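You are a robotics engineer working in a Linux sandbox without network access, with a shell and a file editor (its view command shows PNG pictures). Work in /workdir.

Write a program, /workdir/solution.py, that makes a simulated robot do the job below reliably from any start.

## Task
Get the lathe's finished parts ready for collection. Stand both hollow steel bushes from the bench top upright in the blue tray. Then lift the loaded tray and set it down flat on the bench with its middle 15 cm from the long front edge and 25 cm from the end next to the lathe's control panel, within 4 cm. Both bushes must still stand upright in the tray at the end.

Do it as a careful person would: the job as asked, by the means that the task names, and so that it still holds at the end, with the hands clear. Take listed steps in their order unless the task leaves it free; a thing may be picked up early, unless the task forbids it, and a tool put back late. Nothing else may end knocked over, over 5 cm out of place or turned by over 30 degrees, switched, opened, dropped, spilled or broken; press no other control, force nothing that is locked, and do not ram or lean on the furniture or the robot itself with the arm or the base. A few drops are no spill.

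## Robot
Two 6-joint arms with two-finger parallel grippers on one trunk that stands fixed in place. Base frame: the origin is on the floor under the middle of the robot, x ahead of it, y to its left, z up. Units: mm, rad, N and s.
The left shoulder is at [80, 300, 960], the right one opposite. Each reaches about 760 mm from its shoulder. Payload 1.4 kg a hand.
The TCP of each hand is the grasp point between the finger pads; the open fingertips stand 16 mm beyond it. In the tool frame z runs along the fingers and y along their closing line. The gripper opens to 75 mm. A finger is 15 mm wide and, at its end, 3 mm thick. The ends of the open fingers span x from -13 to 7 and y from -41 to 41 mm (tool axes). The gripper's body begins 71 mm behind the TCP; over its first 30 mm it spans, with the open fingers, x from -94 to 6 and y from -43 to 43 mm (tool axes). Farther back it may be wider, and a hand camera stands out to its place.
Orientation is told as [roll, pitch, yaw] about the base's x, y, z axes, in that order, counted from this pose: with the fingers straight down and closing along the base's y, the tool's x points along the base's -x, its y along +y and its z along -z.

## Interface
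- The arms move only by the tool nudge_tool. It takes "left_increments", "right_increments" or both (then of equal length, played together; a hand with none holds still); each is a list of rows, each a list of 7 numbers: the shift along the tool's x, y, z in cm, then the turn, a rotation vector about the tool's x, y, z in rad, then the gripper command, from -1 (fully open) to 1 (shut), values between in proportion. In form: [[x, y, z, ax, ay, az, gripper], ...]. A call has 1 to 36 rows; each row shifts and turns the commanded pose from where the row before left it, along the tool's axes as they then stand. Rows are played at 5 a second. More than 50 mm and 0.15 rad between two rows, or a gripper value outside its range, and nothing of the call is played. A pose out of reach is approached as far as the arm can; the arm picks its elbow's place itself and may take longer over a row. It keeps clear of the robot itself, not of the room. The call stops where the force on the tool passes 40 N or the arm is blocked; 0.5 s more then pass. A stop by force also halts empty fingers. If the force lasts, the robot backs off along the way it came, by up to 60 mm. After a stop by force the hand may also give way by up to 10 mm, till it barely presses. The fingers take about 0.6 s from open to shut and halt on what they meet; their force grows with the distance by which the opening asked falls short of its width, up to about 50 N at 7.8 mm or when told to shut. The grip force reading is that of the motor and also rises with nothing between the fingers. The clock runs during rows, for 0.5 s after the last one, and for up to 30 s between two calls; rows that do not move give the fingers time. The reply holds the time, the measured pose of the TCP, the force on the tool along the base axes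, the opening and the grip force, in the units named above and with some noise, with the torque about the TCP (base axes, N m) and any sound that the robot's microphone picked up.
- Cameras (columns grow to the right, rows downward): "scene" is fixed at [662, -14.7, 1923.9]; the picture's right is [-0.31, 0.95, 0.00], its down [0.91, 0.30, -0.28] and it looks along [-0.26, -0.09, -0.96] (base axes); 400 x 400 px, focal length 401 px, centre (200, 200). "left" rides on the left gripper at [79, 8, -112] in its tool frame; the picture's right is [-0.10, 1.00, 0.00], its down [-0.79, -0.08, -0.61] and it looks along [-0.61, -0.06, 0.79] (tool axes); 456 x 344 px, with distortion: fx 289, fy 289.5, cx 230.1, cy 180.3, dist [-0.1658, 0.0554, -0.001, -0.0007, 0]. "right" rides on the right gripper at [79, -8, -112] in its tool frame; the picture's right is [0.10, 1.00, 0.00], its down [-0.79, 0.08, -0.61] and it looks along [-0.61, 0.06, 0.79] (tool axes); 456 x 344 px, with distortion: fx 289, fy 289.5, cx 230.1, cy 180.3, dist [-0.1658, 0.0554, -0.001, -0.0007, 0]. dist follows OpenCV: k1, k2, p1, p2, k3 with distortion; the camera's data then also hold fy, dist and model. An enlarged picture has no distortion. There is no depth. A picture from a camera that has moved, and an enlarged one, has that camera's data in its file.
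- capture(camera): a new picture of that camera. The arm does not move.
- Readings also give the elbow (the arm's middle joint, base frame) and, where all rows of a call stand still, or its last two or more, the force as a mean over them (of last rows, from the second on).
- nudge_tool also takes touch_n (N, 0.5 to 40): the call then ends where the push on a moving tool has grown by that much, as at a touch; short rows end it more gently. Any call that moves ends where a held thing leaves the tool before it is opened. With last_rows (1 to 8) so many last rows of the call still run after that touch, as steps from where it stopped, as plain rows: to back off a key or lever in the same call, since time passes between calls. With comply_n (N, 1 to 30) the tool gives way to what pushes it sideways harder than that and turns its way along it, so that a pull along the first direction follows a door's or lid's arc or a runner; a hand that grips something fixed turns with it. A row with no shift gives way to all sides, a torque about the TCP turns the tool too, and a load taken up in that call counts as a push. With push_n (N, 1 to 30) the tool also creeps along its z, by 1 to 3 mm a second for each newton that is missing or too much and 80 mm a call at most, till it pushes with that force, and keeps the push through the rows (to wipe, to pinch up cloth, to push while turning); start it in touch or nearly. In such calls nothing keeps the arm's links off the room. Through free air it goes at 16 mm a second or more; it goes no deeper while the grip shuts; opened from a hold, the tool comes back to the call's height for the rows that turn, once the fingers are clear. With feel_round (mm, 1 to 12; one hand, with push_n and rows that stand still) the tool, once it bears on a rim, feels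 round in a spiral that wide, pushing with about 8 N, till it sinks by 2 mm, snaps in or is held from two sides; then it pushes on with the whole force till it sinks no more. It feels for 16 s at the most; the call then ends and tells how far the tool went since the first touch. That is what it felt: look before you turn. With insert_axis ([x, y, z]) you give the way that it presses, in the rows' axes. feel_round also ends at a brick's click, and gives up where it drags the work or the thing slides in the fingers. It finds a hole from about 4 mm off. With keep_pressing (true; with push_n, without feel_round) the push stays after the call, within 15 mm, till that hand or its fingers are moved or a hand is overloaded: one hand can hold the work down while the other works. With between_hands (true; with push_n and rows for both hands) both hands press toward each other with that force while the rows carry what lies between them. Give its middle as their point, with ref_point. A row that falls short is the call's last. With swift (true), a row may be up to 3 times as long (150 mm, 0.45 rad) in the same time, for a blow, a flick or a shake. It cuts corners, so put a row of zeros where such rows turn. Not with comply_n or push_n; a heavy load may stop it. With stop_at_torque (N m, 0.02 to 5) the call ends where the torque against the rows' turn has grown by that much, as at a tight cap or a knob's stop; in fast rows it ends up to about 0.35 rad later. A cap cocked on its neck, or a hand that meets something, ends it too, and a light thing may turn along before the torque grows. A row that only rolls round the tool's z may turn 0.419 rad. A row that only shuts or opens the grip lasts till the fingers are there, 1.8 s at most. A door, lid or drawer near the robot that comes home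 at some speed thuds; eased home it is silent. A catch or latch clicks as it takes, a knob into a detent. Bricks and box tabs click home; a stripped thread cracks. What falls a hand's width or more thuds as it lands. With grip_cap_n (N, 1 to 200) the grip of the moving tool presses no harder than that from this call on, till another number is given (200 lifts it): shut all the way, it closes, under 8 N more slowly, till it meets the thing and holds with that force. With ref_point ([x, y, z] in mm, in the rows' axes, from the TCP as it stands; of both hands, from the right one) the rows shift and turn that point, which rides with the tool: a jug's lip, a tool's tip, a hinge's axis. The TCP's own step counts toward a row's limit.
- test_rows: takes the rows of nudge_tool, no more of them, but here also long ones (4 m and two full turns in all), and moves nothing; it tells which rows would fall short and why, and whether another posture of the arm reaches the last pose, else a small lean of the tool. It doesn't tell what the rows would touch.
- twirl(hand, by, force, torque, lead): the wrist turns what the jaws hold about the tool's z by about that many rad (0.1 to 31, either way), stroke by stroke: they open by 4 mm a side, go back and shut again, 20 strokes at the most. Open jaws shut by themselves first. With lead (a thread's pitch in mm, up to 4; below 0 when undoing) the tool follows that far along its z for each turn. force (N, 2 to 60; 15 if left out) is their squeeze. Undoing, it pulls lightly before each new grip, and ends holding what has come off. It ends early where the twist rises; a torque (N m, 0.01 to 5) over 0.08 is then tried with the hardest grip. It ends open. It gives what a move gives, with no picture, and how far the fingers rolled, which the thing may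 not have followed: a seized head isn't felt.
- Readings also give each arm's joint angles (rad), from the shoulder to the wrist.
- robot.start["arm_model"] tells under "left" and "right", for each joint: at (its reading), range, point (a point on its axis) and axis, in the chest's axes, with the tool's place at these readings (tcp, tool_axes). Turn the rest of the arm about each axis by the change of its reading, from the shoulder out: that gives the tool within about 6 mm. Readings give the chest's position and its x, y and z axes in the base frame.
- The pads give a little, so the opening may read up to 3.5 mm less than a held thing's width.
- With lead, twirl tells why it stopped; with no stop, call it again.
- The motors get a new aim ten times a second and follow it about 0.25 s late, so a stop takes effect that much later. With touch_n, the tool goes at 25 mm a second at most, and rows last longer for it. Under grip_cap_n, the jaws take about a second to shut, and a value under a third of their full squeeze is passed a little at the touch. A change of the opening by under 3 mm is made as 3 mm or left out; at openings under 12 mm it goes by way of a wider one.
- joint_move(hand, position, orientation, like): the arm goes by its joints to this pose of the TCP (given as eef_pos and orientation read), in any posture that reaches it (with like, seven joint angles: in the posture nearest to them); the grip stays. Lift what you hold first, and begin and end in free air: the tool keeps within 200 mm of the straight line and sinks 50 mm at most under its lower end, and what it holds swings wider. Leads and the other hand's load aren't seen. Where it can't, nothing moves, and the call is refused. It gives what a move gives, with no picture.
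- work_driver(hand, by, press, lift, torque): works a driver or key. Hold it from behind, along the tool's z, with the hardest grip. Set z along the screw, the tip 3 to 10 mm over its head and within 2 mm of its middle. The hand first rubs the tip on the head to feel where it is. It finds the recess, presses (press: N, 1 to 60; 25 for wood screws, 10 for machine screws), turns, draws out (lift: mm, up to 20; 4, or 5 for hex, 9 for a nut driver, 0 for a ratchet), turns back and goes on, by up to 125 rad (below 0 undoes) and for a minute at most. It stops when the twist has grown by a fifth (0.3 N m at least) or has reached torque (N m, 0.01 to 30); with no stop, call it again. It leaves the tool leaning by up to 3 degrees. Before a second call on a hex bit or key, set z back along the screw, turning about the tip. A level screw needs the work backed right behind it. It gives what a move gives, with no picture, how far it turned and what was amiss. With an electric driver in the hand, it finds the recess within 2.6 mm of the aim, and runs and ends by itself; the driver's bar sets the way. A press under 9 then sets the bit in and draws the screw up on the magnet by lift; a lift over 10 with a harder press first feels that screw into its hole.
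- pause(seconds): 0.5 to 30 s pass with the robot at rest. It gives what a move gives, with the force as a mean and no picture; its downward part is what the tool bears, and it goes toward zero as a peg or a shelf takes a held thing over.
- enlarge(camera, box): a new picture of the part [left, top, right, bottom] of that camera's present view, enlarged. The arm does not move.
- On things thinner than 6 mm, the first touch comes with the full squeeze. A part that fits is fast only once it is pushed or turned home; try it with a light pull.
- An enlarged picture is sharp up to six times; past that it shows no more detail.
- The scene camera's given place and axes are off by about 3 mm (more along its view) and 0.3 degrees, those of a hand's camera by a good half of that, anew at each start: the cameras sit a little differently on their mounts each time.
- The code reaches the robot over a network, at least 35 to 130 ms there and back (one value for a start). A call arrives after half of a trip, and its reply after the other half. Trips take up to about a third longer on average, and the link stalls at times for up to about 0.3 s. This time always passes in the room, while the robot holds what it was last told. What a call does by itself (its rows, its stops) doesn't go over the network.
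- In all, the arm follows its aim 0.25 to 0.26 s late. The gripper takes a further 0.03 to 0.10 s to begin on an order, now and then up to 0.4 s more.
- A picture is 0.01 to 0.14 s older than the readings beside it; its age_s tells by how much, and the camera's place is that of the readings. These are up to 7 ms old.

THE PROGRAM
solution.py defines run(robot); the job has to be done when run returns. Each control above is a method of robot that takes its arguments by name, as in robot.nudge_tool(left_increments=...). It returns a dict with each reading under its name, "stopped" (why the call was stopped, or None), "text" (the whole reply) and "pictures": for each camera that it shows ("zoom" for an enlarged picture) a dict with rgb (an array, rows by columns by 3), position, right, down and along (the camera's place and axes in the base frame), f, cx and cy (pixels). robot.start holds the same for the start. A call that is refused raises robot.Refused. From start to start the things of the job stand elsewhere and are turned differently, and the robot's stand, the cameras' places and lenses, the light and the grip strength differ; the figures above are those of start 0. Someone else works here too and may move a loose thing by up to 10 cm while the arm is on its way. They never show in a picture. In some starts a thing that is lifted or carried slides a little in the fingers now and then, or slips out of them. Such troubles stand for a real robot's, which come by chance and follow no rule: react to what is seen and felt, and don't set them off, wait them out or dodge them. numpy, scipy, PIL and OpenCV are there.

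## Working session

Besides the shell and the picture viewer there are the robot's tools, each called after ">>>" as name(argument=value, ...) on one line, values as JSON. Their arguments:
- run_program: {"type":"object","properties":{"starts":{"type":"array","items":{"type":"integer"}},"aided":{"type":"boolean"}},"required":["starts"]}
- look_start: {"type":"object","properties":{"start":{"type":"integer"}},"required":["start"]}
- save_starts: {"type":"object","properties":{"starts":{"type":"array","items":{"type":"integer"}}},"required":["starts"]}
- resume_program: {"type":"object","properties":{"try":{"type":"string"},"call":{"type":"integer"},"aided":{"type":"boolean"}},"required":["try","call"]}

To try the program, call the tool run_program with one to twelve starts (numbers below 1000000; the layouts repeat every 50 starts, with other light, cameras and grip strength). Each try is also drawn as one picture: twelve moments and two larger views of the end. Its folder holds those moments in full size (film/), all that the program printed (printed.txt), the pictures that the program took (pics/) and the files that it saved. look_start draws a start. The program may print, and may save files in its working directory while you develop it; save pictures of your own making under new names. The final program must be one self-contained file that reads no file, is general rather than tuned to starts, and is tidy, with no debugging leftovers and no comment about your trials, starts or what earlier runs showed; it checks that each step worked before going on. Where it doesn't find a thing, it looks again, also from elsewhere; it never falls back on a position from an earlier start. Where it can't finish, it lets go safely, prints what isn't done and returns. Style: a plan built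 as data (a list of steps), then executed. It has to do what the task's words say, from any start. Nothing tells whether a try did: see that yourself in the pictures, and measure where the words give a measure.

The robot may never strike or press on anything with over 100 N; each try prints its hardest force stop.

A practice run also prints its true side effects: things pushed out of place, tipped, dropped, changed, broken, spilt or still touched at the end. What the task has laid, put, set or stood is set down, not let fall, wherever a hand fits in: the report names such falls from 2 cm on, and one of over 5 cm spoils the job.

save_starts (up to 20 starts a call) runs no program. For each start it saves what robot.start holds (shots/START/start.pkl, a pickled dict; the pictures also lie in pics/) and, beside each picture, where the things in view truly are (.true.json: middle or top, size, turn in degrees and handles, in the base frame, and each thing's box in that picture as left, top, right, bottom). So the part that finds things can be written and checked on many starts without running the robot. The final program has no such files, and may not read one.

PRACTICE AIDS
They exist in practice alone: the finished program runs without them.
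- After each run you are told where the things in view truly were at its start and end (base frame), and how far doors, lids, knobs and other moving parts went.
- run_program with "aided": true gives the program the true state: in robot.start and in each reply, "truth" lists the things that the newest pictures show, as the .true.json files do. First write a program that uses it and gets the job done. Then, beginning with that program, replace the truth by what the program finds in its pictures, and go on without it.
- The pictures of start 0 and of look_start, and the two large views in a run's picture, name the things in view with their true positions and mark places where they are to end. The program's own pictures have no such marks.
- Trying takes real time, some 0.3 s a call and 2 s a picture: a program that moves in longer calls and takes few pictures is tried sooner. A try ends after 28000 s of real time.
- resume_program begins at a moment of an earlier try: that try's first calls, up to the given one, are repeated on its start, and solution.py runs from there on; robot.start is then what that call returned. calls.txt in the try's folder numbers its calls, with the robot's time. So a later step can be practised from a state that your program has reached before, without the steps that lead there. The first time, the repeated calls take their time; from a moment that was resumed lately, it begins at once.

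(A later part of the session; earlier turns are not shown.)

```bash
cd /workdir && cat src/d_arm.py src/e_plan.py
```

```text
# ---------------------------------------------------------------- moving and looking with an arm

FULL_OPENING, FINGER_TIP, CLEAR_Z = 75.0, 16.0, 985.0


class Trouble(Exception):
    """A step cannot go on as it was begun."""


def finger_points(opening, side):
    """Points on the edges of one finger, in the tool frame."""
    points = []
    for z in np.linspace(FINGER_TIP, -64, 11):
        back, thick = np.interp(z, [-58, FINGER_TIP], [-72, -6]), np.interp(z, [-58, 0, FINGER_TIP], [25, 7, 3])
        points += [[x, side * (opening / 2 + y), z] for x in (7, back) for y in (0, thick)]
    return np.array(points)


def hide_gripper(view, p, R, opening):
    """Mark the pixels of a hand's picture that its own gripper covers."""
    hidden = np.zeros(view["rgb"].shape[:2], np.uint8)
    body = grid((8, -94), (-66, 0, 66), (-66, -76))
    for part in (finger_points(opening, 1), finger_points(opening, -1), body):
        cv2.fillConvexPoly(hidden, cv2.convexHull(project(view, p + part @ R.T).astype(np.int32)), 1)
    view["hidden"] = ndimage.distance_transform_edt(1 - hidden) < view["f"] / 70


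def zoom_box(view, point, radius):
    """Box of a camera's view that holds a ball of this radius round the point."""
    size = np.array(view["rgb"].shape[1::-1])
    half = size / size[1] * view["f"] * radius / np.linalg.norm(view["position"] - point)
    half = np.clip(half, size / 12, size / 2).astype(int)
    middle = np.clip(project(view, point), half, size - half).astype(int)
    return [*(middle - half).tolist(), *(middle + half).tolist()]


def carried(view, old, new):
    """A picture whose camera has been moved along with a frame from the pose old to new."""
    R = new[1] @ old[1].T
    return {**view, "position": new[0] + R @ (view["position"] - old[0]),
            **{axis: R @ view[axis] for axis in ("right", "down", "along")}}


class SceneCamera:
    def __init__(self, robot):
        self.robot = robot

    def look(self, point=None, radius=None):
        """A picture, whole or enlarged round a point."""
        if point is None:
            return self.robot.capture(camera="scene")["pictures"]["scene"]
        box = zoom_box(self.robot.start["pictures"]["scene"], point, radius)
        return self.robot.enlarge(camera="scene", box=box)["pictures"]["zoom"]


class Arm:
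    """One arm. Its poses are those of the true hand: the readings as corrected by what its camera has seen."""

    def __init__(self, robot, hand):
        self.robot, self.hand, self.reading = robot, hand, robot.start
        self.command = self.aim = self.read()
        self.camera = carried(robot.start["pictures"][hand], self.command, (np.zeros(3), np.eye(3)))
        self.shift, self.twist, self.trim = np.zeros(3), np.zeros(3), np.zeros((2, 3))
        self.opening, self.taken_at, self.parked, self.in_step = FULL_OPENING, None, False, False

    @property
    def width(self):
        return self.reading[self.hand + "_grip_width"]

    def read(self):
        angles = self.reading[self.hand + "_orientation"]
        return np.array(self.reading[self.hand + "_eef_pos"]), Rotation.from_euler("xyz", angles).as_matrix() @ TOOL_DOWN

    def corrected(self, p, R, sign):
        plane = turn(UP * bearing(self.hand, p)[0])
        return p + sign * plane @ self.shift, turn(sign * plane @ self.twist) @ R

    def pose(self):
        return self.corrected(*self.read(), 1)

    def joints(self, p, R):
        return inverse(self.hand, *self.corrected(p, R, -1))

    def learn(self, seen, known, twist):
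        """Correct the readings by a thing that was seen at one place, and twisted, and is known at another.

        Returns where the thing is after that, as the correction has its limits.
        """
        p = self.pose()[0]
        plane, back = turn(UP * bearing(self.hand, p)[0]), turn(-twist)
        wanted = self.shift + plane.T @ (known + back @ (p - seen) - p)
        self.shift = np.clip(wanted, -30, 30)
        self.twist = plane.T @ Rotation.from_matrix(back @ turn(plane @ self.twist)).as_rotvec()
        note("  learn", self.hand, self.shift, np.degrees(self.twist))  #DBG
        return known + plane @ (self.shift - wanted)

    def look(self, point=None, radius=None):
        """A picture of the hand's camera, whole or enlarged round a point."""
        if point is None:
            view = self.robot.capture(camera=self.hand)["pictures"][self.hand]
        else:
            box = zoom_box(carried(self.camera, (np.zeros(3), np.eye(3)), self.pose()), point, radius)
            view = self.robot.enlarge(camera=self.hand, box=box)["pictures"]["zoom"]
        view = carried(view, self.read(), self.pose())
        hide_gripper(view, *self.pose(), self.width)
        return view

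    def play(self, poses):
        """Command the poses, one a row."""
        self.parked = False
        for first in range(0, len(poses), 36):
            rows, before = [], self.command
            for p, R in poses[first:first + 36]:
                step = self.command[1].T @ (p - self.command[0]) / 10
                rows.append([*step.tolist(), *turn_between(self.command[1], R).tolist(), 1 - 2 * self.opening / FULL_OPENING])
                self.command = p, R
            try:
                self.reading = self.robot.nudge_tool(**{self.hand + "_increments": rows})
            except self.robot.Refused as refusal:
                self.command = before
                raise Trouble(f"a move was refused: {refusal}") from refusal
            if self.reading["stopped"] or "out of reach" in self.reading["text"]:
                note("  STOP", self.reading["stopped"], len(rows), "pos", self.read()[0], "cmd", self.command[0], "F", self.reading[self.hand + "_contact_force"], "q", self.reading[self.hand + "_joint angles"], inverse(self.hand, *self.command))  #DBG
                self.command, self.aim, self.trim, self.in_step = self.read(), self.pose(), np.zeros((2, 3)), False
                raise Trouble(self.reading["stopped"] or "a pose was out of reach")

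    def grip(self, opening):
        self.opening = float(min(opening, FULL_OPENING))
        self.play([self.command])
        note("  grip", opening, self.width, self.reading[self.hand + "_gripper_force"])  #DBG

    def trimmed(self, p, R):
        """The command for a pose, with as much of the trim for friction and load as stays in reach."""
        p, R = self.corrected(p, R, -1)
        for share in np.arange(0, 1.01, 0.1):
            trim = self.trim * [[1 - share, 1 - share, 1], [1, 1, 1]]
            for part in (1, 0.5, 0) if share > 0.95 else (1,):
                if inverse(self.hand, p + part * trim[0], turn(part * trim[1]) @ R) is not None:
                    self.trim = part * trim
                    return p + self.trim[0], turn(self.trim[1]) @ R
        raise Trouble("a pose is out of reach")

    def eased(self, start, end, angle):
        """Steps from one command to the next in which no joint turns by more than this; many near full stretch."""
        q = [inverse(self.hand, *pose) for pose in (start, end)]
        if q[0] is None or q[1] is None:
            return [end]
        count = int(np.abs(q[1] - q[0]).max() / angle) + 1
        return [forward(self.hand, angles) for angles in np.linspace(*q, count + 1)[1:]]

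    def line(self, p, R=None, step=25.0):
        """Move straight to a pose, by at most step a row."""
        R = self.aim[1] if R is None else R
        self.trim = self.trim @ turn(UP * (bearing(self.hand, p)[0] - bearing(self.hand, self.aim[0])[0])).T
        end = self.trimmed(p, R)
        self.aim = p, R
        poses = between(self.command, end, step_count(self.command, end, step, min(step / 200, 0.14)))
        self.play([pose for pair in zip([self.command] + poses, poses) for pose in self.eased(*pair, step / 170)])
        note("  line", self.hand, p, "miss", self.miss()[0], np.degrees(self.miss()[1]), "trim", self.trim[0], np.degrees(self.trim[1]), "q3 %.2f" % self.reading[self.hand + "_joint angles"][3])  #DBG

    def miss(self):
        """The shift and the turn that the hand lacks of its aim."""
        p, R = self.pose()
        return np.array([self.aim[0] - p, Rotation.from_matrix(self.aim[1] @ R.T).as_rotvec()])

    def settle(self, tolerance, along=(1, 1, 1), turning=False, tries=3):
        """Trim the command till the soft joints have really brought the hand to its aim."""
        for _ in range(tries):
            miss = self.miss() * [along, [turning] * 3]
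            if np.linalg.norm(miss * [[1], [100]]) < tolerance:
                break
            self.trim = np.clip(self.trim + miss, [[-40], [-0.25]], [[45], [0.25]])
            self.line(*self.aim, step=10)

    def travel(self, way, step, turning=False):
        """Carry a load from pose to pose, keeping to their heights."""
        for p, R in way:
            self.line(p, R, step)
            self.settle(5, UP, turning)

    def commanded_joints(self):
        q = inverse(self.hand, *self.command)
        read = np.delete(self.reading[self.hand + "_joint angles"], 2)
        return np.clip(read, JOINT_MIN + 0.02, JOINT_MAX - 0.02) if q is None else q

    def swing(self, q):
        """Move through free air to these joint angles, every joint evenly."""
        self.aim, self.trim = self.corrected(*forward(self.hand, q), 1), np.zeros((2, 3))
        for count in range(1, 100):
            poses = [forward(self.hand, angles) for angles in np.linspace(self.commanded_joints(), q, count + 1)[1:]]
            if all(step_count(a, b, 45, 0.14) == 1 for a, b in zip([self.command] + poses, poses)):
                break
        self.play(poses)
        note("  sweep", self.hand, self.aim[0], "miss", self.miss()[0], "q", q)  #DBG

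    def sweep(self, p, R):
        q = self.joints(p, R)
        if q is None:
            raise Trouble("a pose is out of reach")
        self.swing(q)

    def look_along(self, point, yaw):
        """Bring the hand low over a point of the bench, with its camera looking along the heading yaw."""
        poses = [(np.append(point[:2], 965), tool_frame(yaw, lean)) for lean in np.radians(np.arange(10, 51, 5))]
        self.sweep(*min(poses, key=lambda pose: strain(self.joints(*pose)) + 9 * pose[1][2, 2]))

    def park(self):
        """Go up and aside, out of the scene camera's view of the bench."""
        if self.parked:
            return
        self.shift, self.twist = np.zeros(3), np.zeros(3)
        q = self.commanded_joints()
        if forward(self.hand, q)[0][2] < CLEAR_Z - 10:
            while forward(self.hand, q)[0][2] < CLEAR_Z:
                q[1] -= 0.01
            self.swing(q)
        angle = np.radians(65) * SIDE[self.hand]
        self.sweep(arm_root(self.hand) + 270 * heading(angle) + 60 * UP, tool_frame(angle, 0.3))
        if not self.in_step:
            p, R = self.command
            angles = Rotation.from_matrix(R @ TOOL_DOWN).as_euler("xyz")
            with suppress(self.robot.Refused):
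                self.reading = self.robot.joint_move(hand=self.hand, position=p.tolist(), orientation=angles.tolist(),
                                                     like=list(self.reading[self.hand + "_joint angles"]))
        self.parked = self.in_step = True


# ---------------------------------------------------------------- what is on the bench, and how to get at it

GRIP_HEIGHT, BUSH_OPENING, WALL_OPENING = 29.0, 54.0, 38.0
LOW_LIFT, HIGH_LIFT, TRAY_LIFT = 20.0, 44.0, 36.0
CLUTTER_HEIGHT, EASY_REACH, PRESS = 28.0, 620.0, 14.0
LEAST_ELBOW = 0.56  # rad; a straighter elbow gains no reach

Hold = namedtuple("Hold", "cost arm offset axes width")  # offset: from the bush's middle to the TCP
Move = namedtuple("Move", "cost bush hold goal axes")
Pull = namedtuple("Pull", "cost arm side offset axes stroke")
Carry = namedtuple("Carry", "cost arm point axes inward end_axes spots loose")


def cheapest(options):
    """The option of least cost; None where none can be done."""
    return min((option for option in options if option and np.isfinite(option.cost)), key=lambda option: option.cost, default=None)


@lru_cache
def hand_shape(hand, *openings):
    """Balls, as middles in the tool frame and radii, that stand for the fingers, the gripper's body and its camera."""
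    fingers = [finger_points(opening, side) for opening in openings for side in (1, -1)]
    points = np.vstack(fingers + [grid((6, -44, -94), (-43, 0, 43), (-71, -101))])
    camera = [[85, 8 * SIDE[hand], -120], [65, 4 * SIDE[hand], -122], [40, 0, -125]]
    return np.vstack([points, camera]), np.append(np.zeros(len(points)), [13, 11, 11])


def strain(q):
    """Cost of a posture: high near full stretch and near the joints' limits."""
    if q is None or q[2] < LEAST_ELBOW:
        return np.inf
    beyond = np.maximum([(1.0 - q[2]) / 0.2, (abs(q[3]) - 1.3) / 0.1, (abs(q[5]) - 1.7) / 0.15, (q[2] - 2.4) / 0.15], 0)
    return (beyond ** 2).sum() + 0.5 * (q[4] - np.pi / 2) ** 2 + 0.2 * q[5] ** 2


def stand_off(p, R):
    """Where a hand begins its approach to a grip at this pose."""
    return p + 25 * UP - 70 * R[:, 2]


def lifting_strain(arm, p, R, lift=HIGH_LIFT + 20):
    """Cost of the postures in which a hand comes to a thing at this pose, takes or leaves it and has it lifted."""
    low = strain(arm.joints(p, R))
    if not np.isfinite(low) or arm.joints(stand_off(p, R) + 8 * UP, R) is None:
        return np.inf
    return max(low, strain(arm.joints(p + lift * UP, R)))


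def tray_points(middle, axes):
    """Points all over the tray's underside."""
    return middle + grid(np.linspace(-1, 1, 11), np.linspace(-1, 1, 8), [0]) * np.append(TRAY_HALF, 0) @ axes.T


class Bench:
    """The bench and the things on it, as last seen."""

    def __init__(self):
        self.tray, self.tray_axes, self.bushes = None, None, []
        self.front, self.back, self.goal = None, None, None
        self.clutter, self.failed = np.full(MAP_SHAPE, 99.0), []

    def but(self, **changed):
        """The same bench with other things on it."""
        other = copy(self)
        vars(other).update(changed)
        return other

    def without(self, bush):
        return self.but(bushes=[other for other in self.bushes if other is not bush])

    def in_tray_frame(self, points):
        return (points - self.tray) @ self.tray_axes

    def over_tray(self, point):
        return bool((np.abs(self.in_tray_frame(point)[:2]) < TRAY_HALF).all())

    def ground(self, point):
        """The point on the bench or on the tray's floor under a point."""
        return np.append(point[:2], BENCH_Z + TRAY_FLOOR * self.over_tray(point))

    def loaded(self):
        return [bush for bush in self.bushes if bush.upright and self.over_tray(bush.middle)]

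    def place_tray(self, middle, yaw):
        """Note where the tray is now; what stood in it has come along."""
        middle, axes = np.append(middle[:2], BENCH_Z), turn(yaw * UP)
        if self.tray is not None and axes[:, 0] @ self.tray_axes[:, 0] < 0:
            axes = turn((yaw + np.pi) * UP)
< truncated lines 318-341 >
... + TRAY_HEIGHT))
        for bush in self.bushes:
            radius = BUSH_RADIUS + 1 if bush.upright else 26
            found.append((np.linalg.norm((points - bush.middle)[..., :2], axis=-1) - radius, bush.middle[2] + BUSH_HEIGHT / 2))
        return found

    def distances(self, points):
        """For each kind of obstacle, its distances from the points."""
        return np.array([np.hypot(np.maximum(gap, 0), np.maximum(points[..., 2] - top, 0)) for gap, top in self.obstacles(points)])

    def gaps(self, points):
        """Distances of points from the nearest obstacle."""
        return self.distances(points).min(0)

    def in_sight(self, eye, points):
        """Which of the points no wall of the tray hides from eye."""
        rays = points[:, None] + (eye - points)[:, None] * np.linspace(0, 1, 60)[:, None] ** 2
        inside = (np.abs(self.in_tray_frame(rays)[..., :2]) < TRAY_HALF).all(-1)
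        return ~(np.diff(inside) & (rays[:, 1:, 2] < BENCH_Z + TRAY_HEIGHT)).any(1)

    def crowding(self, arm, p, R, *openings):
        """Cost of a pose of a hand by how near it comes to the bench, the things on it and poses that have failed."""
        shape, radii = hand_shape(arm.hand, *openings)
        points = p + shape @ R.T
        gaps = np.append((self.distances(points) - radii).min(1), (points[:, 2] - BENCH_Z - radii)[shape[:, 2] < -30].min())
        cost = ((np.maximum(24 - gaps, 0) / 7) ** 3 + 4 * np.maximum(6 - gaps, 0) ** 2).sum()
        for hand, place, axes in self.failed:
            cost += 10 * (hand == arm.hand) * np.exp(-((p - place) ** 2).sum() / 900 - ((R - axes) ** 2).sum() / 0.2)
        return cost

    def way(self, arm, start, end, load, lift):
        """Poses that carry a load, given as points in the tool frame, from over one pose to over another.

        The load stays lift above the bench, and higher only where it or the hand has to pass over something.
        """
        shape, radii = hand_shape(arm.hand, 2 * BUSH_RADIUS)
        shape, radii = np.vstack([shape, load]), np.append(radii, np.zeros(len(load)))
        count = step_count(start, end, 50, 0.35)
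        poses, heights = [start] + between(start, end, 3 * count), []
        for p, R in poses:
            points = p + shape @ R.T
            floor = np.max([np.where(gap - radii < 14, top + 13, BENCH_Z + lift) for gap, top in self.obstacles(points)], 0)
            heights.append(p[2] + (np.maximum(floor, BENCH_Z + lift) + radii - points[:, 2]).max())
        heights = ndimage.maximum_filter1d(heights, 5, mode="nearest")
        return [(np.append(p[:2], z), R) for (p, R), z in zip(poses[::3], heights[::3])]

    # -- standing bushes

    def best_hold(self, arm, bush, lean):
        """The best heading at which to take or leave an upright bush."""
        best, offset = None, (GRIP_HEIGHT - BUSH_HEIGHT / 2) * UP
        p = bush.middle + offset
        for yaw in bearing(arm.hand, p)[0] + np.radians(np.arange(-60, 61, 10)):
            R = tool_frame(yaw, lean)
            cost = lifting_strain(arm, p, R)
            if cost < (best.cost if best else np.inf):
                cost += max(self.crowding(arm, p - back * R[:, 2], R, BUSH_OPENING, 2 * BUSH_RADIUS + 6) for back in (0, 20))
                best = cheapest([best, Hold(cost, arm, offset, R, 2 * BUSH_RADIUS)])
        return best

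    def best_spot(self, bush, hold, spots):
        """The best move of a bush that is held like this to one of these spots in the tray."""
        rest, moves = self.without(bush), []
        for spot in spots:
            goal = Bush.standing(self.tray + self.tray_axes @ spot)
            leave = rest.best_hold(hold.arm, goal, np.arccos(-hold.axes[2, 2]))
            if leave:
                way = np.linspace(bush.middle, goal.middle, 30)
                blocked = any(np.linalg.norm((way - other.middle)[:, :2], axis=1).min() < 58 for other in rest.bushes)
                cost = hold.cost + leave.cost + 4 * blocked + np.linalg.norm(way[-1] - way[0]) / 100
                moves.append(Move(cost, bush, hold, goal, leave.axes))
        return cheapest(moves)

    def plan_loading(self, arms, bush, spots):
        """The best arm, lean and heading for taking a standing bush into the tray."""
        moves = []
        for arm, lean in product(arms, np.radians(np.arange(20, 58, 2.5))):
            hold = self.without(bush).best_hold(arm, bush, lean)
            if hold:
                moves.append(self.best_spot(bush, hold._replace(cost=hold.cost + ((lean - 0.6) / 0.3) ** 2), spots))
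        return cheapest(moves)

    def way_to_go(self):
        """Map of how far a bush has still to slide, round all that is in the way, to where it is easily gripped."""
        points = map_points(BENCH_Z)[::2, ::2]
        gaps = np.minimum(self.gaps(points), (points - self.front) @ self.back)
        reach = np.min([np.linalg.norm((points - arm_root(hand))[..., :2], axis=-1) for hand in SIDE], 0)
        to_go, toll = np.where((reach < EASY_REACH) & (gaps > 40), 0.0, 3000), (np.maximum(48 - gaps, 0) / 10) ** 3
        for _ in range(80):
            to_go = np.minimum(to_go, ndimage.grey_erosion(to_go, structure=-2 * MAP_STEP * np.hypot(*np.mgrid[-1:2, -1:2])) + toll)
        return cv2.resize(to_go, MAP_SHAPE[::-1])

    def plan_pull(self, arm, bush, sides=(1, -1)):
        """The best way to lay the shut fingers, turned flat, over a far bush's top and draw it nearer.

        They should hook over its far rim. Where they fall short of that they bear on the wall beside the bore,
        and the stroke is too short to tip it over.
        """
        rest, azimuth, pulls = self.without(bush), bearing(arm.hand, bush.middle)[0], []
        for beyond, side, yaw, lean in product(np.arange(24, -15, -3), sides, (0, 0.12, 0.24), np.radians(np.arange(52, 85, 2))):
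            R = tool_frame(azimuth - side * yaw, lean, side * np.pi / 2)
            offset = heading(azimuth) * beyond + UP * (bush.rims()[:, 2].max() - bush.middle[2] + 3) - FINGER_TIP * R[:, 2]
            offset += heading(azimuth + side * np.pi / 2) * np.interp(beyond, (15, 24), (9, 3)) * bush.upright
            cost = max(strain(arm.joints(bush.middle + offset + z * UP, R)) for z in (-PRESS, 14))
            if np.isfinite(cost):
                cost += ((24 - beyond) / 3) ** 2 + ((lean - 1) / 0.15) ** 2 + rest.crowding(arm, bush.middle + offset, R, 0) / 3
                longest = 60 if (beyond > 20 and lean < 1.28) or not bush.upright else np.interp(beyond, (10, 24), (16, 36))
                pulls.append(Pull(cost, arm, side, offset, R, longest))
        best, to_go = None, rest.way_to_go()
        for pull in sorted(pulls, key=lambda pull: pull.cost)[:12]:
            for angle, length in product(np.radians(np.arange(-50, 51, 10)), pull.stroke * np.array([0.5, 0.75, 1])):
                stroke = -heading(azimuth + angle) * length
                way = np.linspace(rest.ground(bush.middle), rest.ground(bush.middle) + stroke, 7)
                gaps, left = rest.gaps(way), map_values(to_go, way)
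                gain = left[0] - (left[2] + left[-1]) / 2
                if gain > length / 8 and gaps.min() >= min(gaps[0] - 1, FLANGE_RADIUS + 6):
                    cost = pull.cost + 3 * angle ** 2 - gain / 3
                    cost += rest.crowding(arm, bush.middle + pull.offset + stroke, pull.axes, 0) / 3
                    best = cheapest([best, pull._replace(cost=cost, stroke=stroke)])
        return best

    # -- lying bushes

    def lying_holds(self, arm, bush):
        """The ways to take a lying bush from above, by its sides or by its ends."""
        rest, floor = self.without(bush), self.ground(bush.middle)[2]
        for quarter, lean, cant in product(range(4), np.radians(np.arange(-40, 51, 10)), (0, 0.22, -0.22)):
            by_ends = quarter % 2
            width = BUSH_HEIGHT if by_ends else 2 * BUSH_RADIUS
            R = tool_frame(bush.yaw + quarter * np.pi / 2, lean)
            R = turn(bush.axis * cant) @ R
            offset = bush.axis * (0 if by_ends else 6) - 4 * R[:, 2]
            lowest = (bush.middle + offset + finger_points(width + 16, np.sign(-R[2, 1]) or 1) @ R.T)[:, 2].min()
            offset -= R[:, 2] * max(floor + 3 - lowest, 0) / -R[2, 2]
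            cost = np.inf if by_ends and cant else lifting_strain(arm, bush.middle + offset, R)
            if np.isfinite(cost):
                cost += rest.crowding(arm, bush.middle + offset, R, width + 16, width + 4) + 3 * by_ends + 10 * abs(cant)
                yield Hold(cost, arm, offset, R, width)

    def free_places(self, arm, bush):
        """Points of the bench or the tray's floor with room for a bush, near this one and nearer to the arm."""
        points = map_points(BENCH_Z)[::6, ::6].reshape(-1, 3)
        points = points[(points - self.front) @ self.back > 45]
        cost = np.maximum(70 - self.without(bush).gaps(points), 0) ** 2 / 150 + np.linalg.norm(points - bush.middle, axis=1) / 50
        reach = np.linalg.norm((points - arm_root(arm.hand))[:, :2], axis=1)
        for limit in np.arange(340, 621, 40):
            ring = np.flatnonzero((reach < limit) & (reach > limit - 40))
            if len(ring):
                best = ring[np.argmin(cost[ring])]
                yield cost[best], self.ground(points[best])

    def righting_moves(self, bush, hold, places):
        """The moves that turn a lying bush, held like this, upright or so nearly that it rights itself."""
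        upright = bush.frame.T
        for (cost, ground), yaw in product(places, np.radians(np.arange(0, 360, 20))):
            for tilt in [np.zeros(3)] + [heading(k * np.pi / 4) * 0.35 for k in range(8)]:
                twist = turn(tilt + 1e-9) @ turn(yaw * UP) @ upright
                rise = BUSH_HEIGHT / 2 * np.cos(np.linalg.norm(tilt)) + FLANGE_RADIUS * np.sin(np.linalg.norm(tilt))
                yield Move(hold.cost + cost + 4 * tilt.any(), bush, hold, Bush(ground + rise * UP, twist @ bush.axis), twist @ hold.axes)

    def laying_moves(self, bush, hold, places):
        """The moves that lay a lying bush down again where it can be righted: near the arm and across its reach."""
        for (cost, ground), yaw in product(places, np.radians(np.arange(0, 360, 20))):
            azimuth, reach = bearing(hold.arm.hand, ground)
            cost += hold.cost + 14 + max(reach - 440, 0) / 8 + 10 * abs(np.cos(yaw - azimuth) + 0.2)
            for cant in (0, 0.35, -0.35, 0.7, -0.7) if hold.width == BUSH_HEIGHT else (0,):
                goal = Bush.lying(ground, yaw)
                yield Move(cost + abs(cant), bush, hold, goal, turn(goal.axis * cant) @ turn((yaw - bush.yaw) * UP) @ hold.axes)

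    def plan_righting(self, arms, bush):
        """The best move that stands a lying bush up, or that lays it where that can be done."""
        rest, best = self.without(bush), None
        places = {arm: list(self.free_places(arm, bush)) for arm in arms}
        holds = sorted((hold for arm in arms for hold in self.lying_holds(arm, bush)), key=lambda hold: hold.cost)
        for moves in (self.righting_moves, self.laying_moves):
            for hold in holds[:30]:
                if moves == self.righting_moves and (hold.width == BUSH_HEIGHT or hold.axes[:, 2] @ bush.axis > -0.15):
                    continue
                for move in moves(bush, hold, places[hold.arm]):
                    if best and move.cost > best.cost:
                        continue
                    start = bush.middle + hold.offset, hold.axes
                    end = move.goal.middle + move.axes @ hold.axes.T @ hold.offset, move.axes
                    cost = move.cost + lifting_strain(hold.arm, *end) + np.linalg.norm(turn_between(start[1], end[1]))
                    if cost < (best.cost if best else np.inf):
                        cost += rest.crowding(hold.arm, *end, hold.width + 16)
                        cost += max(lifting_strain(hold.arm, *pose) for pose in between(start, end, 6)) / 4
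                        best = cheapest([best, move._replace(cost=cost)])
        return best

    # -- the tray

    def plan_carry(self, arms):
        """The best pinch on a wall for carrying the tray, in the tray's frame, with the spots for the loose bushes.

        The bushes go close to that wall, one on each side of the fingers, where their weight twists the grip least.
        """
        carries = []
        for k in range(4):
            inward, along = -heading(k * np.pi / 2), heading((k + 1) * np.pi / 2)
            half, depth, apart = TRAY_HALF[k % 2], (62, 48)[k % 2], (37, 70)[k % 2]
            spots = [inward * (depth - half) + along * side * apart + TRAY_FLOOR * UP for side in (1, -1)]
            placed, loose = [], list(self.bushes)
            for bush in self.loaded():
                foot = self.in_tray_frame(bush.foot)
                misses = np.linalg.norm(np.array(spots) - foot, axis=1)
                if misses.min() < 30:
                    placed.append(foot)
                    spots.pop(int(np.argmin(misses)))
                    loose.remove(bush)
            weight = np.sum(placed + spots, 0) / 3
            loaded = self.but(bushes=[Bush.standing(self.tray + self.tray_axes @ foot) for foot in placed + spots])
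            for offset, sense, lean, arm in product((0, -20, 20), (1, -1), np.radians(np.arange(5, 51, 5)), arms):
                point = inward * (TRAY_WALL / 2 - half) + along * (weight @ along + offset)
                point[2] = TRAY_FLOOR + 2 + FINGER_TIP * np.cos(lean) + 7 * np.sin(lean)
                axes = tool_frame((k + sense) * np.pi / 2, lean)
                cost = (weight - point) @ inward / 6 + abs(offset) / 3 + ((lean - 0.45) / 0.3) ** 2 + 10 * len(loose)
                cost += lifting_strain(arm, self.tray + self.tray_axes @ point, self.tray_axes @ axes, TRAY_LIFT + 50)
                if np.isfinite(cost):
                    cost += loaded.crowding(arm, self.tray + self.tray_axes @ point, self.tray_axes @ axes, WALL_OPENING)
                    carries.append(Carry(cost, arm, point, axes, inward, None, spots, loose))
        best, bare = None, self.but(tray=None, bushes=[])
        for carry in sorted(carries, key=lambda carry: carry.cost):
            for angle in np.radians(np.arange(-90, 91, 5)) if best is None or carry.cost < best.cost else ():
                end = turn(angle * UP) @ self.tray_axes
                cost = carry.cost + lifting_strain(carry.arm, self.goal + end @ carry.point, end @ carry.axes, TRAY_LIFT + 50)
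                cost += abs(angle) + np.abs(self.back @ end)[:2] @ TRAY_HALF / 25
                if cost < (best.cost if best else np.inf):
                    cost += np.maximum(15 - bare.gaps(tray_points(self.goal, end)), 0).sum() / 15
                    best = cheapest([best, carry._replace(cost=cost, end_axes=end)])
        if best is None:
            raise Trouble("no hand can carry the tray to its place")
        return best
```

```bash
cd /workdir && cat src/f_job.py
```

```text
# ---------------------------------------------------------------- the job

FROM_FRONT, FROM_END, PLACED_WITHIN = 150.0, 250.0, 18.0
STANDING_MATCH, FALLEN_MATCH, HAND_MATCH = 0.42, 0.36, 0.25
BUSH_SAG, TRAY_SAG = 12.0, 20.0  # mm by which an arm sinks under the load
GRIP_GIVE, WRIST_GIVE = 0.07, 0.085  # rad by which the loaded tray tips in the pinch and bends the wrist
MOST_SLIDE = 7.0  # mm by which the tray may sink in the pinch before it is gripped anew
ROUNDS, TROUBLES = 60, 20


class Job:
    def __init__(self, robot):
        self.bench, self.scene, self.arms = Bench(), SceneCamera(robot), [Arm(robot, hand) for hand in SIDE]
        self.first_view, self.likeness, self.attempt, self.set_down = None, None, None, False

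    # -- looking

    def park(self):
        for arm in self.arms:
            arm.park()

    def viewpoints(self):
        """Cameras to look with: the fixed one, and after it each hand's from several places over the bench."""
        yield self.scene
        yield self.scene
        for arm in self.arms:
            for azimuth in np.radians([15, -15, -45]) * SIDE[arm.hand]:
                with suppress(Trouble):
                    arm.sweep(arm_root(arm.hand) + 450 * heading(azimuth) + 90 * UP, tool_frame(azimuth, 0.55))
                yield arm
            arm.park()

    def survey(self):
        """With the arms out of the way, find the tray, both bushes and what else lies about."""
        bench = self.bench
        self.park()
        bench.bushes, tray_seen = [], False
        for camera in self.viewpoints():
            view = camera.look()
            if camera is self.scene:
                overview, self.first_view = view, self.first_view or view
            tray_seen = tray_seen or self.find_tray(view)
            if tray_seen:
                self.find_standing(camera, view)
            if tray_seen and len(bench.bushes) < 2 and camera is self.scene:
                self.find_fallen(view)
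            if len(bench.bushes) == 2:
                break
        self.park()
        if not tray_seen:
            raise Trouble("the tray is not seen")
        self.likeness = bench_likeness(overview, bench.tray + 200 * heading(0))
        if bench.front is None:
            self.find_front()
        bench.map_clutter(overview, self.likeness)

    def find_tray(self, view):
        """Look for the tray all over a wide picture, and where it was last seen; whether it was found."""
        bench = self.bench
        middle, yaw, match = spot_tray(view)
        guesses = [(middle, turn(yaw * UP))] + [(bench.tray, bench.tray_axes)] * (bench.tray is not None)
        middle, axes, share = max((fit_tray(view, *guess, (20, 0.01, 0.1, 1e-4)) for guess in guesses), key=lambda fit: fit[2])
        note("  tray", middle, "%.1f match %.2f share %.2f" % (np.degrees(yaw), match, share), TR("tray"))  #DBG
        if match < 0.45 or share < 0.35:
            return False
        bench.place_tray(middle, np.arctan2(axes[1, 0], axes[0, 0]))
        return True

    def new_places(self, places):
        return [p for p in places if all(np.linalg.norm((p - bush.middle)[:2]) > 25 for bush in self.bench.bushes)][:5]

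    def find_standing(self, camera, view):
        """Look closer at what seems to be a standing bush in a wide picture."""
        bench, fixed = self.bench, camera is self.scene
        for place in self.new_places(spot_standing(view)):
            if len(bench.bushes) < 2:
                guess = Bush.standing(bench.ground(place))
                bush, match = fit_bush(camera.look(guess.middle, 70), [guess], bench.in_sight, 9, *((0, 0) if fixed else (12, 0.08)))
                note("  bush", bush.middle, "%.2f" % match, TR("bush", bush.middle))  #DBG
                if match > STANDING_MATCH:
                    bench.bushes.append(Bush.standing(bench.ground(bush.middle)))

    def find_fallen(self, view):
        """Look closer at what is new in a picture of the fixed camera, for a bush that has fallen over."""
        bench, fits = self.bench, []
        for place in self.new_places(spot_new(view, self.first_view)):
            guesses = [Bush.lying(bench.ground(place), yaw) for yaw in np.radians(np.arange(0, 360, 10))]
            fits.append(fit_bush(self.scene.look(guesses[0].middle, 70), guesses, bench.in_sight, 15, 0, 0.12))
            note("  lying %.0f" % np.degrees(fits[-1][0].yaw), fits[-1][0].middle, "%.2f" % fits[-1][1], TR("bush", place))  #DBG
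        for bush, match in sorted(fits, key=lambda fit: -fit[1]):
            if match > FALLEN_MATCH and len(bench.bushes) < 2 and self.new_places([bush.middle]):
                bench.bushes.append(Bush.lying(bench.ground(bush.middle), bush.yaw))

    def find_front(self):
        """Find the bench's long front edge, which runs between the robot and the tray."""
        tray = self.bench.tray
        best = (0.0, None, 0.0)
        for angle in np.radians(np.arange(120, 241, 1.0)):
            def allowed(points):
                return ((points - tray) @ heading(angle) > 10) & ((points - tray) @ heading(angle) < 420) & (points[..., 0] > 180)
            best = max(best, bench_edge(self.likeness, [angle], allowed), key=lambda edge: edge[2])
        angle, point, length = best
        note("  front", np.degrees(angle), point, length)  #DBG
        if length < 150:
            raise Trouble("the bench's front edge is not seen")
        angle, point, _ = bench_edge(self.likeness, angle + np.radians(np.arange(-1, 1.1, 0.2)),
                                     lambda points: np.abs((points - point) @ heading(angle)) < 25)
        self.bench.front, self.bench.back = point, -heading(angle)

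    def find_goal(self):
        """Find the bench's end by the lathe's control panel, on the robot's left, and measure off the tray's place."""
        bench, arm = self.bench, self.arms[0]
        left = np.cross(UP, bench.back)
        outward = np.arctan2(left[1], left[0])

        def allowed(points):
            return ((points - bench.tray) @ left > 100) & (np.abs((points - bench.front) @ bench.back - 250) < 250)

        _, point, length = bench_edge(self.likeness, [outward], allowed)
        note("  end", point, length)  #DBG
        if length < 100:
            point = bench.front + 100 * bench.back
            point += left * ((arm_root("left") - point) @ left + 150)
            for _ in range(4):
                arm.look_along(point, outward - np.pi / 2)
                view = arm.look()
                likeness = bench_likeness(view, point - 120 * left)
                angle, seen, length = bench_edge(likeness, outward + np.radians(np.arange(-8, 8.1, 0.5)), allowed)
                offset = (seen - view["position"]) @ heading(angle)
                note("  end by hand", np.degrees(angle - outward), seen, length, offset)  #DBG
                point = point + left * ((view["position"] - point) @ left + (offset if length > 50 else 100))
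                if length > 50 and abs(offset) < 35:
                    break
            else:
                raise Trouble("the bench's end is not seen")
        corner = bench.front + left * ((point - bench.front) @ left)
        bench.goal = np.append((corner + FROM_FRONT * bench.back - FROM_END * left)[:2], BENCH_Z)
        note("  goal", bench.goal)  #DBG

    def sight_bush(self, arm, bush, span):
        """Check by an arm's camera that a bush is within span of its known place, and correct the arm by it."""
        seen, match = fit_bush(arm.look(bush.middle, span + 38), [bush], self.bench.in_sight, span, span, 0.08)
        twist = np.cross(bush.axis, seen.axis)
        note("  sight bush", seen.middle - bush.middle, np.degrees(twist), "%.2f" % match, TR("bush", bush.middle))  #DBG
        if match < np.interp(span, (10, 30), (0.8, 1)) * HAND_MATCH or np.linalg.norm(seen.middle - bush.middle) > 1.2 * span + 2:
            raise Trouble("the bush is no longer where it was")
        bush.middle = arm.learn(seen.middle, bush.middle, 0.4 * twist)

    def sight_tray(self, arm):
        """Correct the arm by its camera's view of the tray; whether the tray was where it had been seen."""
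        bench = self.bench
        middle, axes, share = fit_tray(arm.look(), bench.tray, bench.tray_axes, (7, 6, 0.05, 0.04), arm.pose()[0])
        twist = Rotation.from_matrix(axes @ bench.tray_axes.T).as_rotvec()
        near = bench.ground(arm.pose()[0])
        seen = middle + axes @ bench.in_tray_frame(near)
        note("  sight tray", seen - near, np.degrees(twist), "%.2f" % share, TR("tray"))  #DBG
        if share < 0.15 or np.linalg.norm(seen - near) > 25 or np.linalg.norm(twist) > 0.17:
            return False
        arm.learn(seen, near, twist)
        return True

    # -- bushes

    def load_bush(self):
        """Make the next move toward having both bushes at their spots in the tray."""
        bench = self.bench
        self.set_down = False
        carry = bench.plan_carry(self.arms)
        if not carry.loose:
            raise Trouble("a bush is not seen")
        for bush in carry.loose:
            if not bush.upright:
                return self.right_bush(bush)
        moves = {bush: bench.plan_loading(self.arms, bush, carry.spots) for bush in carry.loose}
        note("PLAN", [(m.hold.arm.hand, m.bush.middle, "cost %.1f lean %.0f" % (m.cost, np.degrees(np.arccos(-m.axes[2, 2])))) for m in moves.values() if m], "| carry %.1f" % carry.cost, carry.arm.hand, carry.point)  #DBG
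        for bush, move in moves.items():
            pull = None if move and move.cost < 14 else cheapest(bench.plan_pull(arm, bush) for arm in self.arms)
            if pull:
                return self.pull_nearer(bush, pull)
        move = cheapest(moves.values())
        if not move:
            raise Trouble("a bush is out of reach")
        arm, held = move.hold.arm, self.take(move.bush, move.hold)
        for _ in range(3):
            self.bring(move, held)
            before = bench.tray
            self.find_tray(self.scene.look())
            if np.linalg.norm(bench.tray - before) < 8 and self.sight_tray(arm):
                return self.leave(move, held)
            move = bench.best_spot(move.bush, move.hold, carry.spots)
            if not move:
                break
        raise Trouble("the tray is no longer where it was")

    def right_bush(self, bush):
        """Stand a fallen bush up again, or bring it to where that can be done."""
        move = self.bench.plan_righting(self.arms, bush)
        note("RIGHT", move and (move.cost, move.hold, move.goal.middle, move.goal.axis, move.axes[:, 2]))  #DBG
        if move:
            held = self.take(bush, move.hold)
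            self.bring(move, held)
            return self.leave(move, held)
        pull = cheapest(self.bench.plan_pull(arm, bush) for arm in self.arms)
        if not pull:
            raise Trouble("a fallen bush is out of reach")
        self.pull_nearer(bush, pull)

    def pull_nearer(self, bush, pull):
        """Slide a bush that is badly placed for a grip toward the robot, with the fingers pressing on its top."""
        arm = pull.arm
        self.attempt = arm.hand, bush.middle + pull.offset, pull.axes
        out = heading(bearing(arm.hand, bush.middle)[0])
        arm.opening = 0.0
        arm.sweep(bush.middle + pull.offset - 60 * out + 45 * UP, pull.axes)
        for span, back, up in ((34, 55, 32), (10, 42, 22)):
            self.sight_bush(arm, bush, span)
            arm.line(bush.middle + pull.offset - back * out + up * UP, step=10)
            arm.settle(4)
        self.sight_bush(arm, bush, 10)
        pull = self.bench.plan_pull(arm, bush, [pull.side])
        if not pull:
            raise Trouble("a bush is out of reach")
        note("PULL r %.0f cost %.1f beyond %.0f lean %.0f" % (bearing(arm.hand, bush.foot)[1], pull.cost, (pull.offset + 16 * pull.axes[:, 2]) @ out, np.degrees(np.arccos(-pull.axes[2, 2]))), pull.stroke, arm.joints(bush.middle + pull.offset, pull.axes))  #DBG
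        arm.line(bush.middle + pull.offset + 14 * UP, pull.axes, step=8)
        arm.settle(4)
        arm.line(bush.middle + pull.offset - PRESS * UP, step=5)
        SHOT(self, bush, arm)  #DBG
        arm.line(arm.aim[0] + pull.stroke, step=5)
        SHOT(self, bush, arm)  #DBG
        arm.line(arm.aim[0] + 60 * UP, step=8)
        self.attempt = None

    def take(self, bush, hold):
        """Close in on a bush by sight and grip it; returns the bush in the tool's frame."""
        arm, R = hold.arm, hold.axes
        self.attempt = arm.hand, bush.middle + hold.offset, R
        arm.opening = BUSH_OPENING if bush.upright else hold.width + 16
        arm.sweep(stand_off(bush.middle + hold.offset, R), R)
        for span, back, up in ((30, 60, 5), (10, 32, 0), (8, 0, 0)):
            self.sight_bush(arm, bush, span)
            arm.line(bush.middle + hold.offset - back * R[:, 2] + up * UP, R, step=15)
            arm.settle(3.5 if back < 50 else 12, tries=2)
        p, R = arm.pose()
        arm.grip(0)
        if not hold.width - 5 < arm.width < hold.width + 0.6:
            raise Trouble("the fingers do not hold the bush, or not that alone")
        arm.taken_at, self.attempt = (p, R), None
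        arm.trim[0] += BUSH_SAG * UP
        return Bush((bush.middle - p) @ R * [1, 0, 1], bush.axis @ hold.axes)

    def bring(self, move, held):
        """Lift the held bush and carry it to over its goal."""
        arm, end = move.hold.arm, (move.goal.middle - move.axes @ held.middle, move.axes)
        way = self.bench.without(move.bush).way(arm, arm.aim, end, held.rims(), LOW_LIFT)
        note("  way", np.array([p[2] for p, _ in way]) - arm.aim[0][2])  #DBG
        arm.travel(way, 15)
        PEEK(self, "bush", arm)  #DBG

    def leave(self, move, held):
        """Set the held bush down at its goal, let go and draw back."""
        arm, p = move.hold.arm, move.goal.middle - move.axes @ held.middle
        arm.line(*arm.aim)
        arm.settle(4, tries=2)
        arm.line(p + 9 * UP, step=8)
        arm.settle(5, tries=1)
        arm.trim[0] -= BUSH_SAG / 2 * UP
        arm.line(p - 3 * UP, step=4)
        PEEK(self, "bush", arm)  #DBG
        note("  wanted", move.goal.middle, "miss", arm.miss()[0])  #DBG
        arm.taken_at = None
        arm.grip(move.hold.width + 20)
        arm.line(p - 30 * move.axes[:, 2] + 35 * UP, step=12)

    # -- the tray

    def pinch(self, arm, p, R):
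        """Close in on a wall of the tray by sight and pinch it; returns the tray's pose in the tool's frame."""
        arm.opening, self.attempt = WALL_OPENING, (arm.hand, p, R)
        arm.sweep(p + 70 * UP, R)
        for height in (55, 34, 0):
            if not self.sight_tray(arm):
                raise Trouble("the tray is no longer where it was")
            arm.line(p + height * UP, R, step=10)
            arm.settle(3 if height < 50 else 12, tries=2)
        held = (self.bench.tray - arm.pose()[0]) @ arm.pose()[1], R.T @ self.bench.tray_axes
        arm.grip(0)
        if not 0.6 < arm.width < 8:
            raise Trouble("the fingers missed the tray's wall")
        arm.taken_at, self.attempt = arm.pose(), None
        return held

    def has_slid(self, arm, held):
        """Whether the hand's camera shows that the tray's wall has slid part way out of the fingers."""
        p, R = arm.pose()
        middle, axes, share = fit_tray(arm.look(), p + R @ held[0], R @ held[1], (4, 10, 0.04, 0.12), p)
        note("  held: slide %.1f low %.0f tilt %.1f share %.2f" % ((p - middle) @ axes[:, 2] + held[0] @ held[1][:, 2], tray_points(middle, axes)[:, 2].min() - BENCH_Z, np.degrees(np.arccos(axes[2, 2])), share), TR("tray"))  #DBG
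        return share > 0.1 and (p - middle) @ axes[:, 2] + held[0] @ held[1][:, 2] > MOST_SLIDE

    def carry_tray(self):
        """Lift the tray and carry it to its place; if it slides in the fingers, it is set down sooner."""
        bench = self.bench
        plan = bench.plan_carry(self.arms)
        if plan.loose:
            return self.load_bush()
        arm = plan.arm
        p, R = bench.tray + bench.tray_axes @ plan.point, bench.tray_axes @ plan.axes
        note("CARRY", arm.hand, "%.1f" % plan.cost, plan.point, "lean %.0f" % np.degrees(np.arccos(-R[2, 2])), np.degrees(turn_between(bench.tray_axes, plan.end_axes)))  #DBG
        held = self.pinch(arm, p, R)
        pushed, raising = -arm.miss()[0] * [1, 1, 0] @ R, bench.tray_axes @ np.cross(plan.inward, UP)
        level, bend = turn(raising @ R * GRIP_GIVE), raising * WRIST_GIVE
        arm.trim += [np.cross(bend, R @ TCP_OFFSET) + TRAY_SAG * UP, bend]
        arm.line(p + 8 * UP, R @ level, step=5)
        load = (tray_points(bench.tray, bench.tray_axes) - p) @ R
        end = bench.goal + plan.end_axes @ plan.point, plan.end_axes @ plan.axes
        for leg, (point, axes) in enumerate(bench.but(tray=None, bushes=[]).way(arm, (p, R), end, load, TRAY_LIFT)):
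            arm.travel([(point, axes @ level)], 10 if leg else 6, True)
            if self.has_slid(arm, held):
                note("SLID", leg)  #DBG
                break
        point = np.append(point[:2], p[2])
        arm.line(point + 10 * UP, step=5)
        arm.settle(5)
        arm.trim[:] = 0
        arm.line(point - axes @ pushed - 6 * UP, axes, step=4)
        arm.taken_at, self.set_down = None, True
        arm.grip(WALL_OPENING)
        arm.line(point + 70 * UP, step=12)

    def delivered(self):
        return self.set_down and np.linalg.norm(self.bench.tray - self.bench.goal) < PLACED_WITHIN

    def let_go(self):
        """After trouble, put what a hand still holds back where it was taken, and open the fingers.

        An approach that has failed is kept in mind, so that the next one comes from elsewhere.
        """
        if self.attempt:
            self.bench.failed.append(self.attempt)
        self.attempt = None
        for arm in self.arms:
            if arm.taken_at and arm.width > 0.6:
                p, R = arm.taken_at
                start, end = [(np.append(point[:2], p[2] + HIGH_LIFT), axes) for point, axes in (arm.pose(), (p, R))]
                with suppress(Trouble):
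                    arm.travel([start] + between(start, end, step_count(start, end, 50, 0.35)), 10)
                with suppress(Trouble):
                    arm.trim[:] = 0
                    arm.line(np.append(arm.aim[0][:2], p[2]), step=4)
            if not arm.parked:
                arm.taken_at = None
                with suppress(Trouble):
                    arm.grip(max(arm.opening, arm.width + 20, WALL_OPENING))


Step = namedtuple("Step", "name act done")


def run(robot):
    robot = Recorder(robot)  #DBG
    job = Job(robot)
    HARNESS(job)  #DBG
    bench = job.bench
    plan = [
        Step("find the tray's place on the bench", job.find_goal, lambda: bench.goal is not None),
        Step("stand the first bush in the tray", job.load_bush, lambda: len(bench.loaded()) >= 1),
        Step("stand the second bush in the tray", job.load_bush, lambda: len(bench.loaded()) == 2),
        Step("lift the loaded tray to its place", job.carry_tray, job.delivered),
    ]
    left, troubles = plan, 0
    for rounds_left in range(ROUNDS, -1, -1):
        try:
            job.survey()
            left = [step for step in plan if not step.done()]
            if not left or not rounds_left:
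                break
            note("STEP", left[0].name)  #DBG
            left[0].act()
        except (Trouble, robot.Refused) as trouble:
            print("Trouble:", trouble)
            note("TROUBLE", trouble)  #DBG
            job.let_go()
            troubles += 1
            if troubles > TROUBLES:
                break
    FINAL(job)  #DBG
    print("Not done: " + "; ".join(step.name for step in left) if left else "Done.")
```

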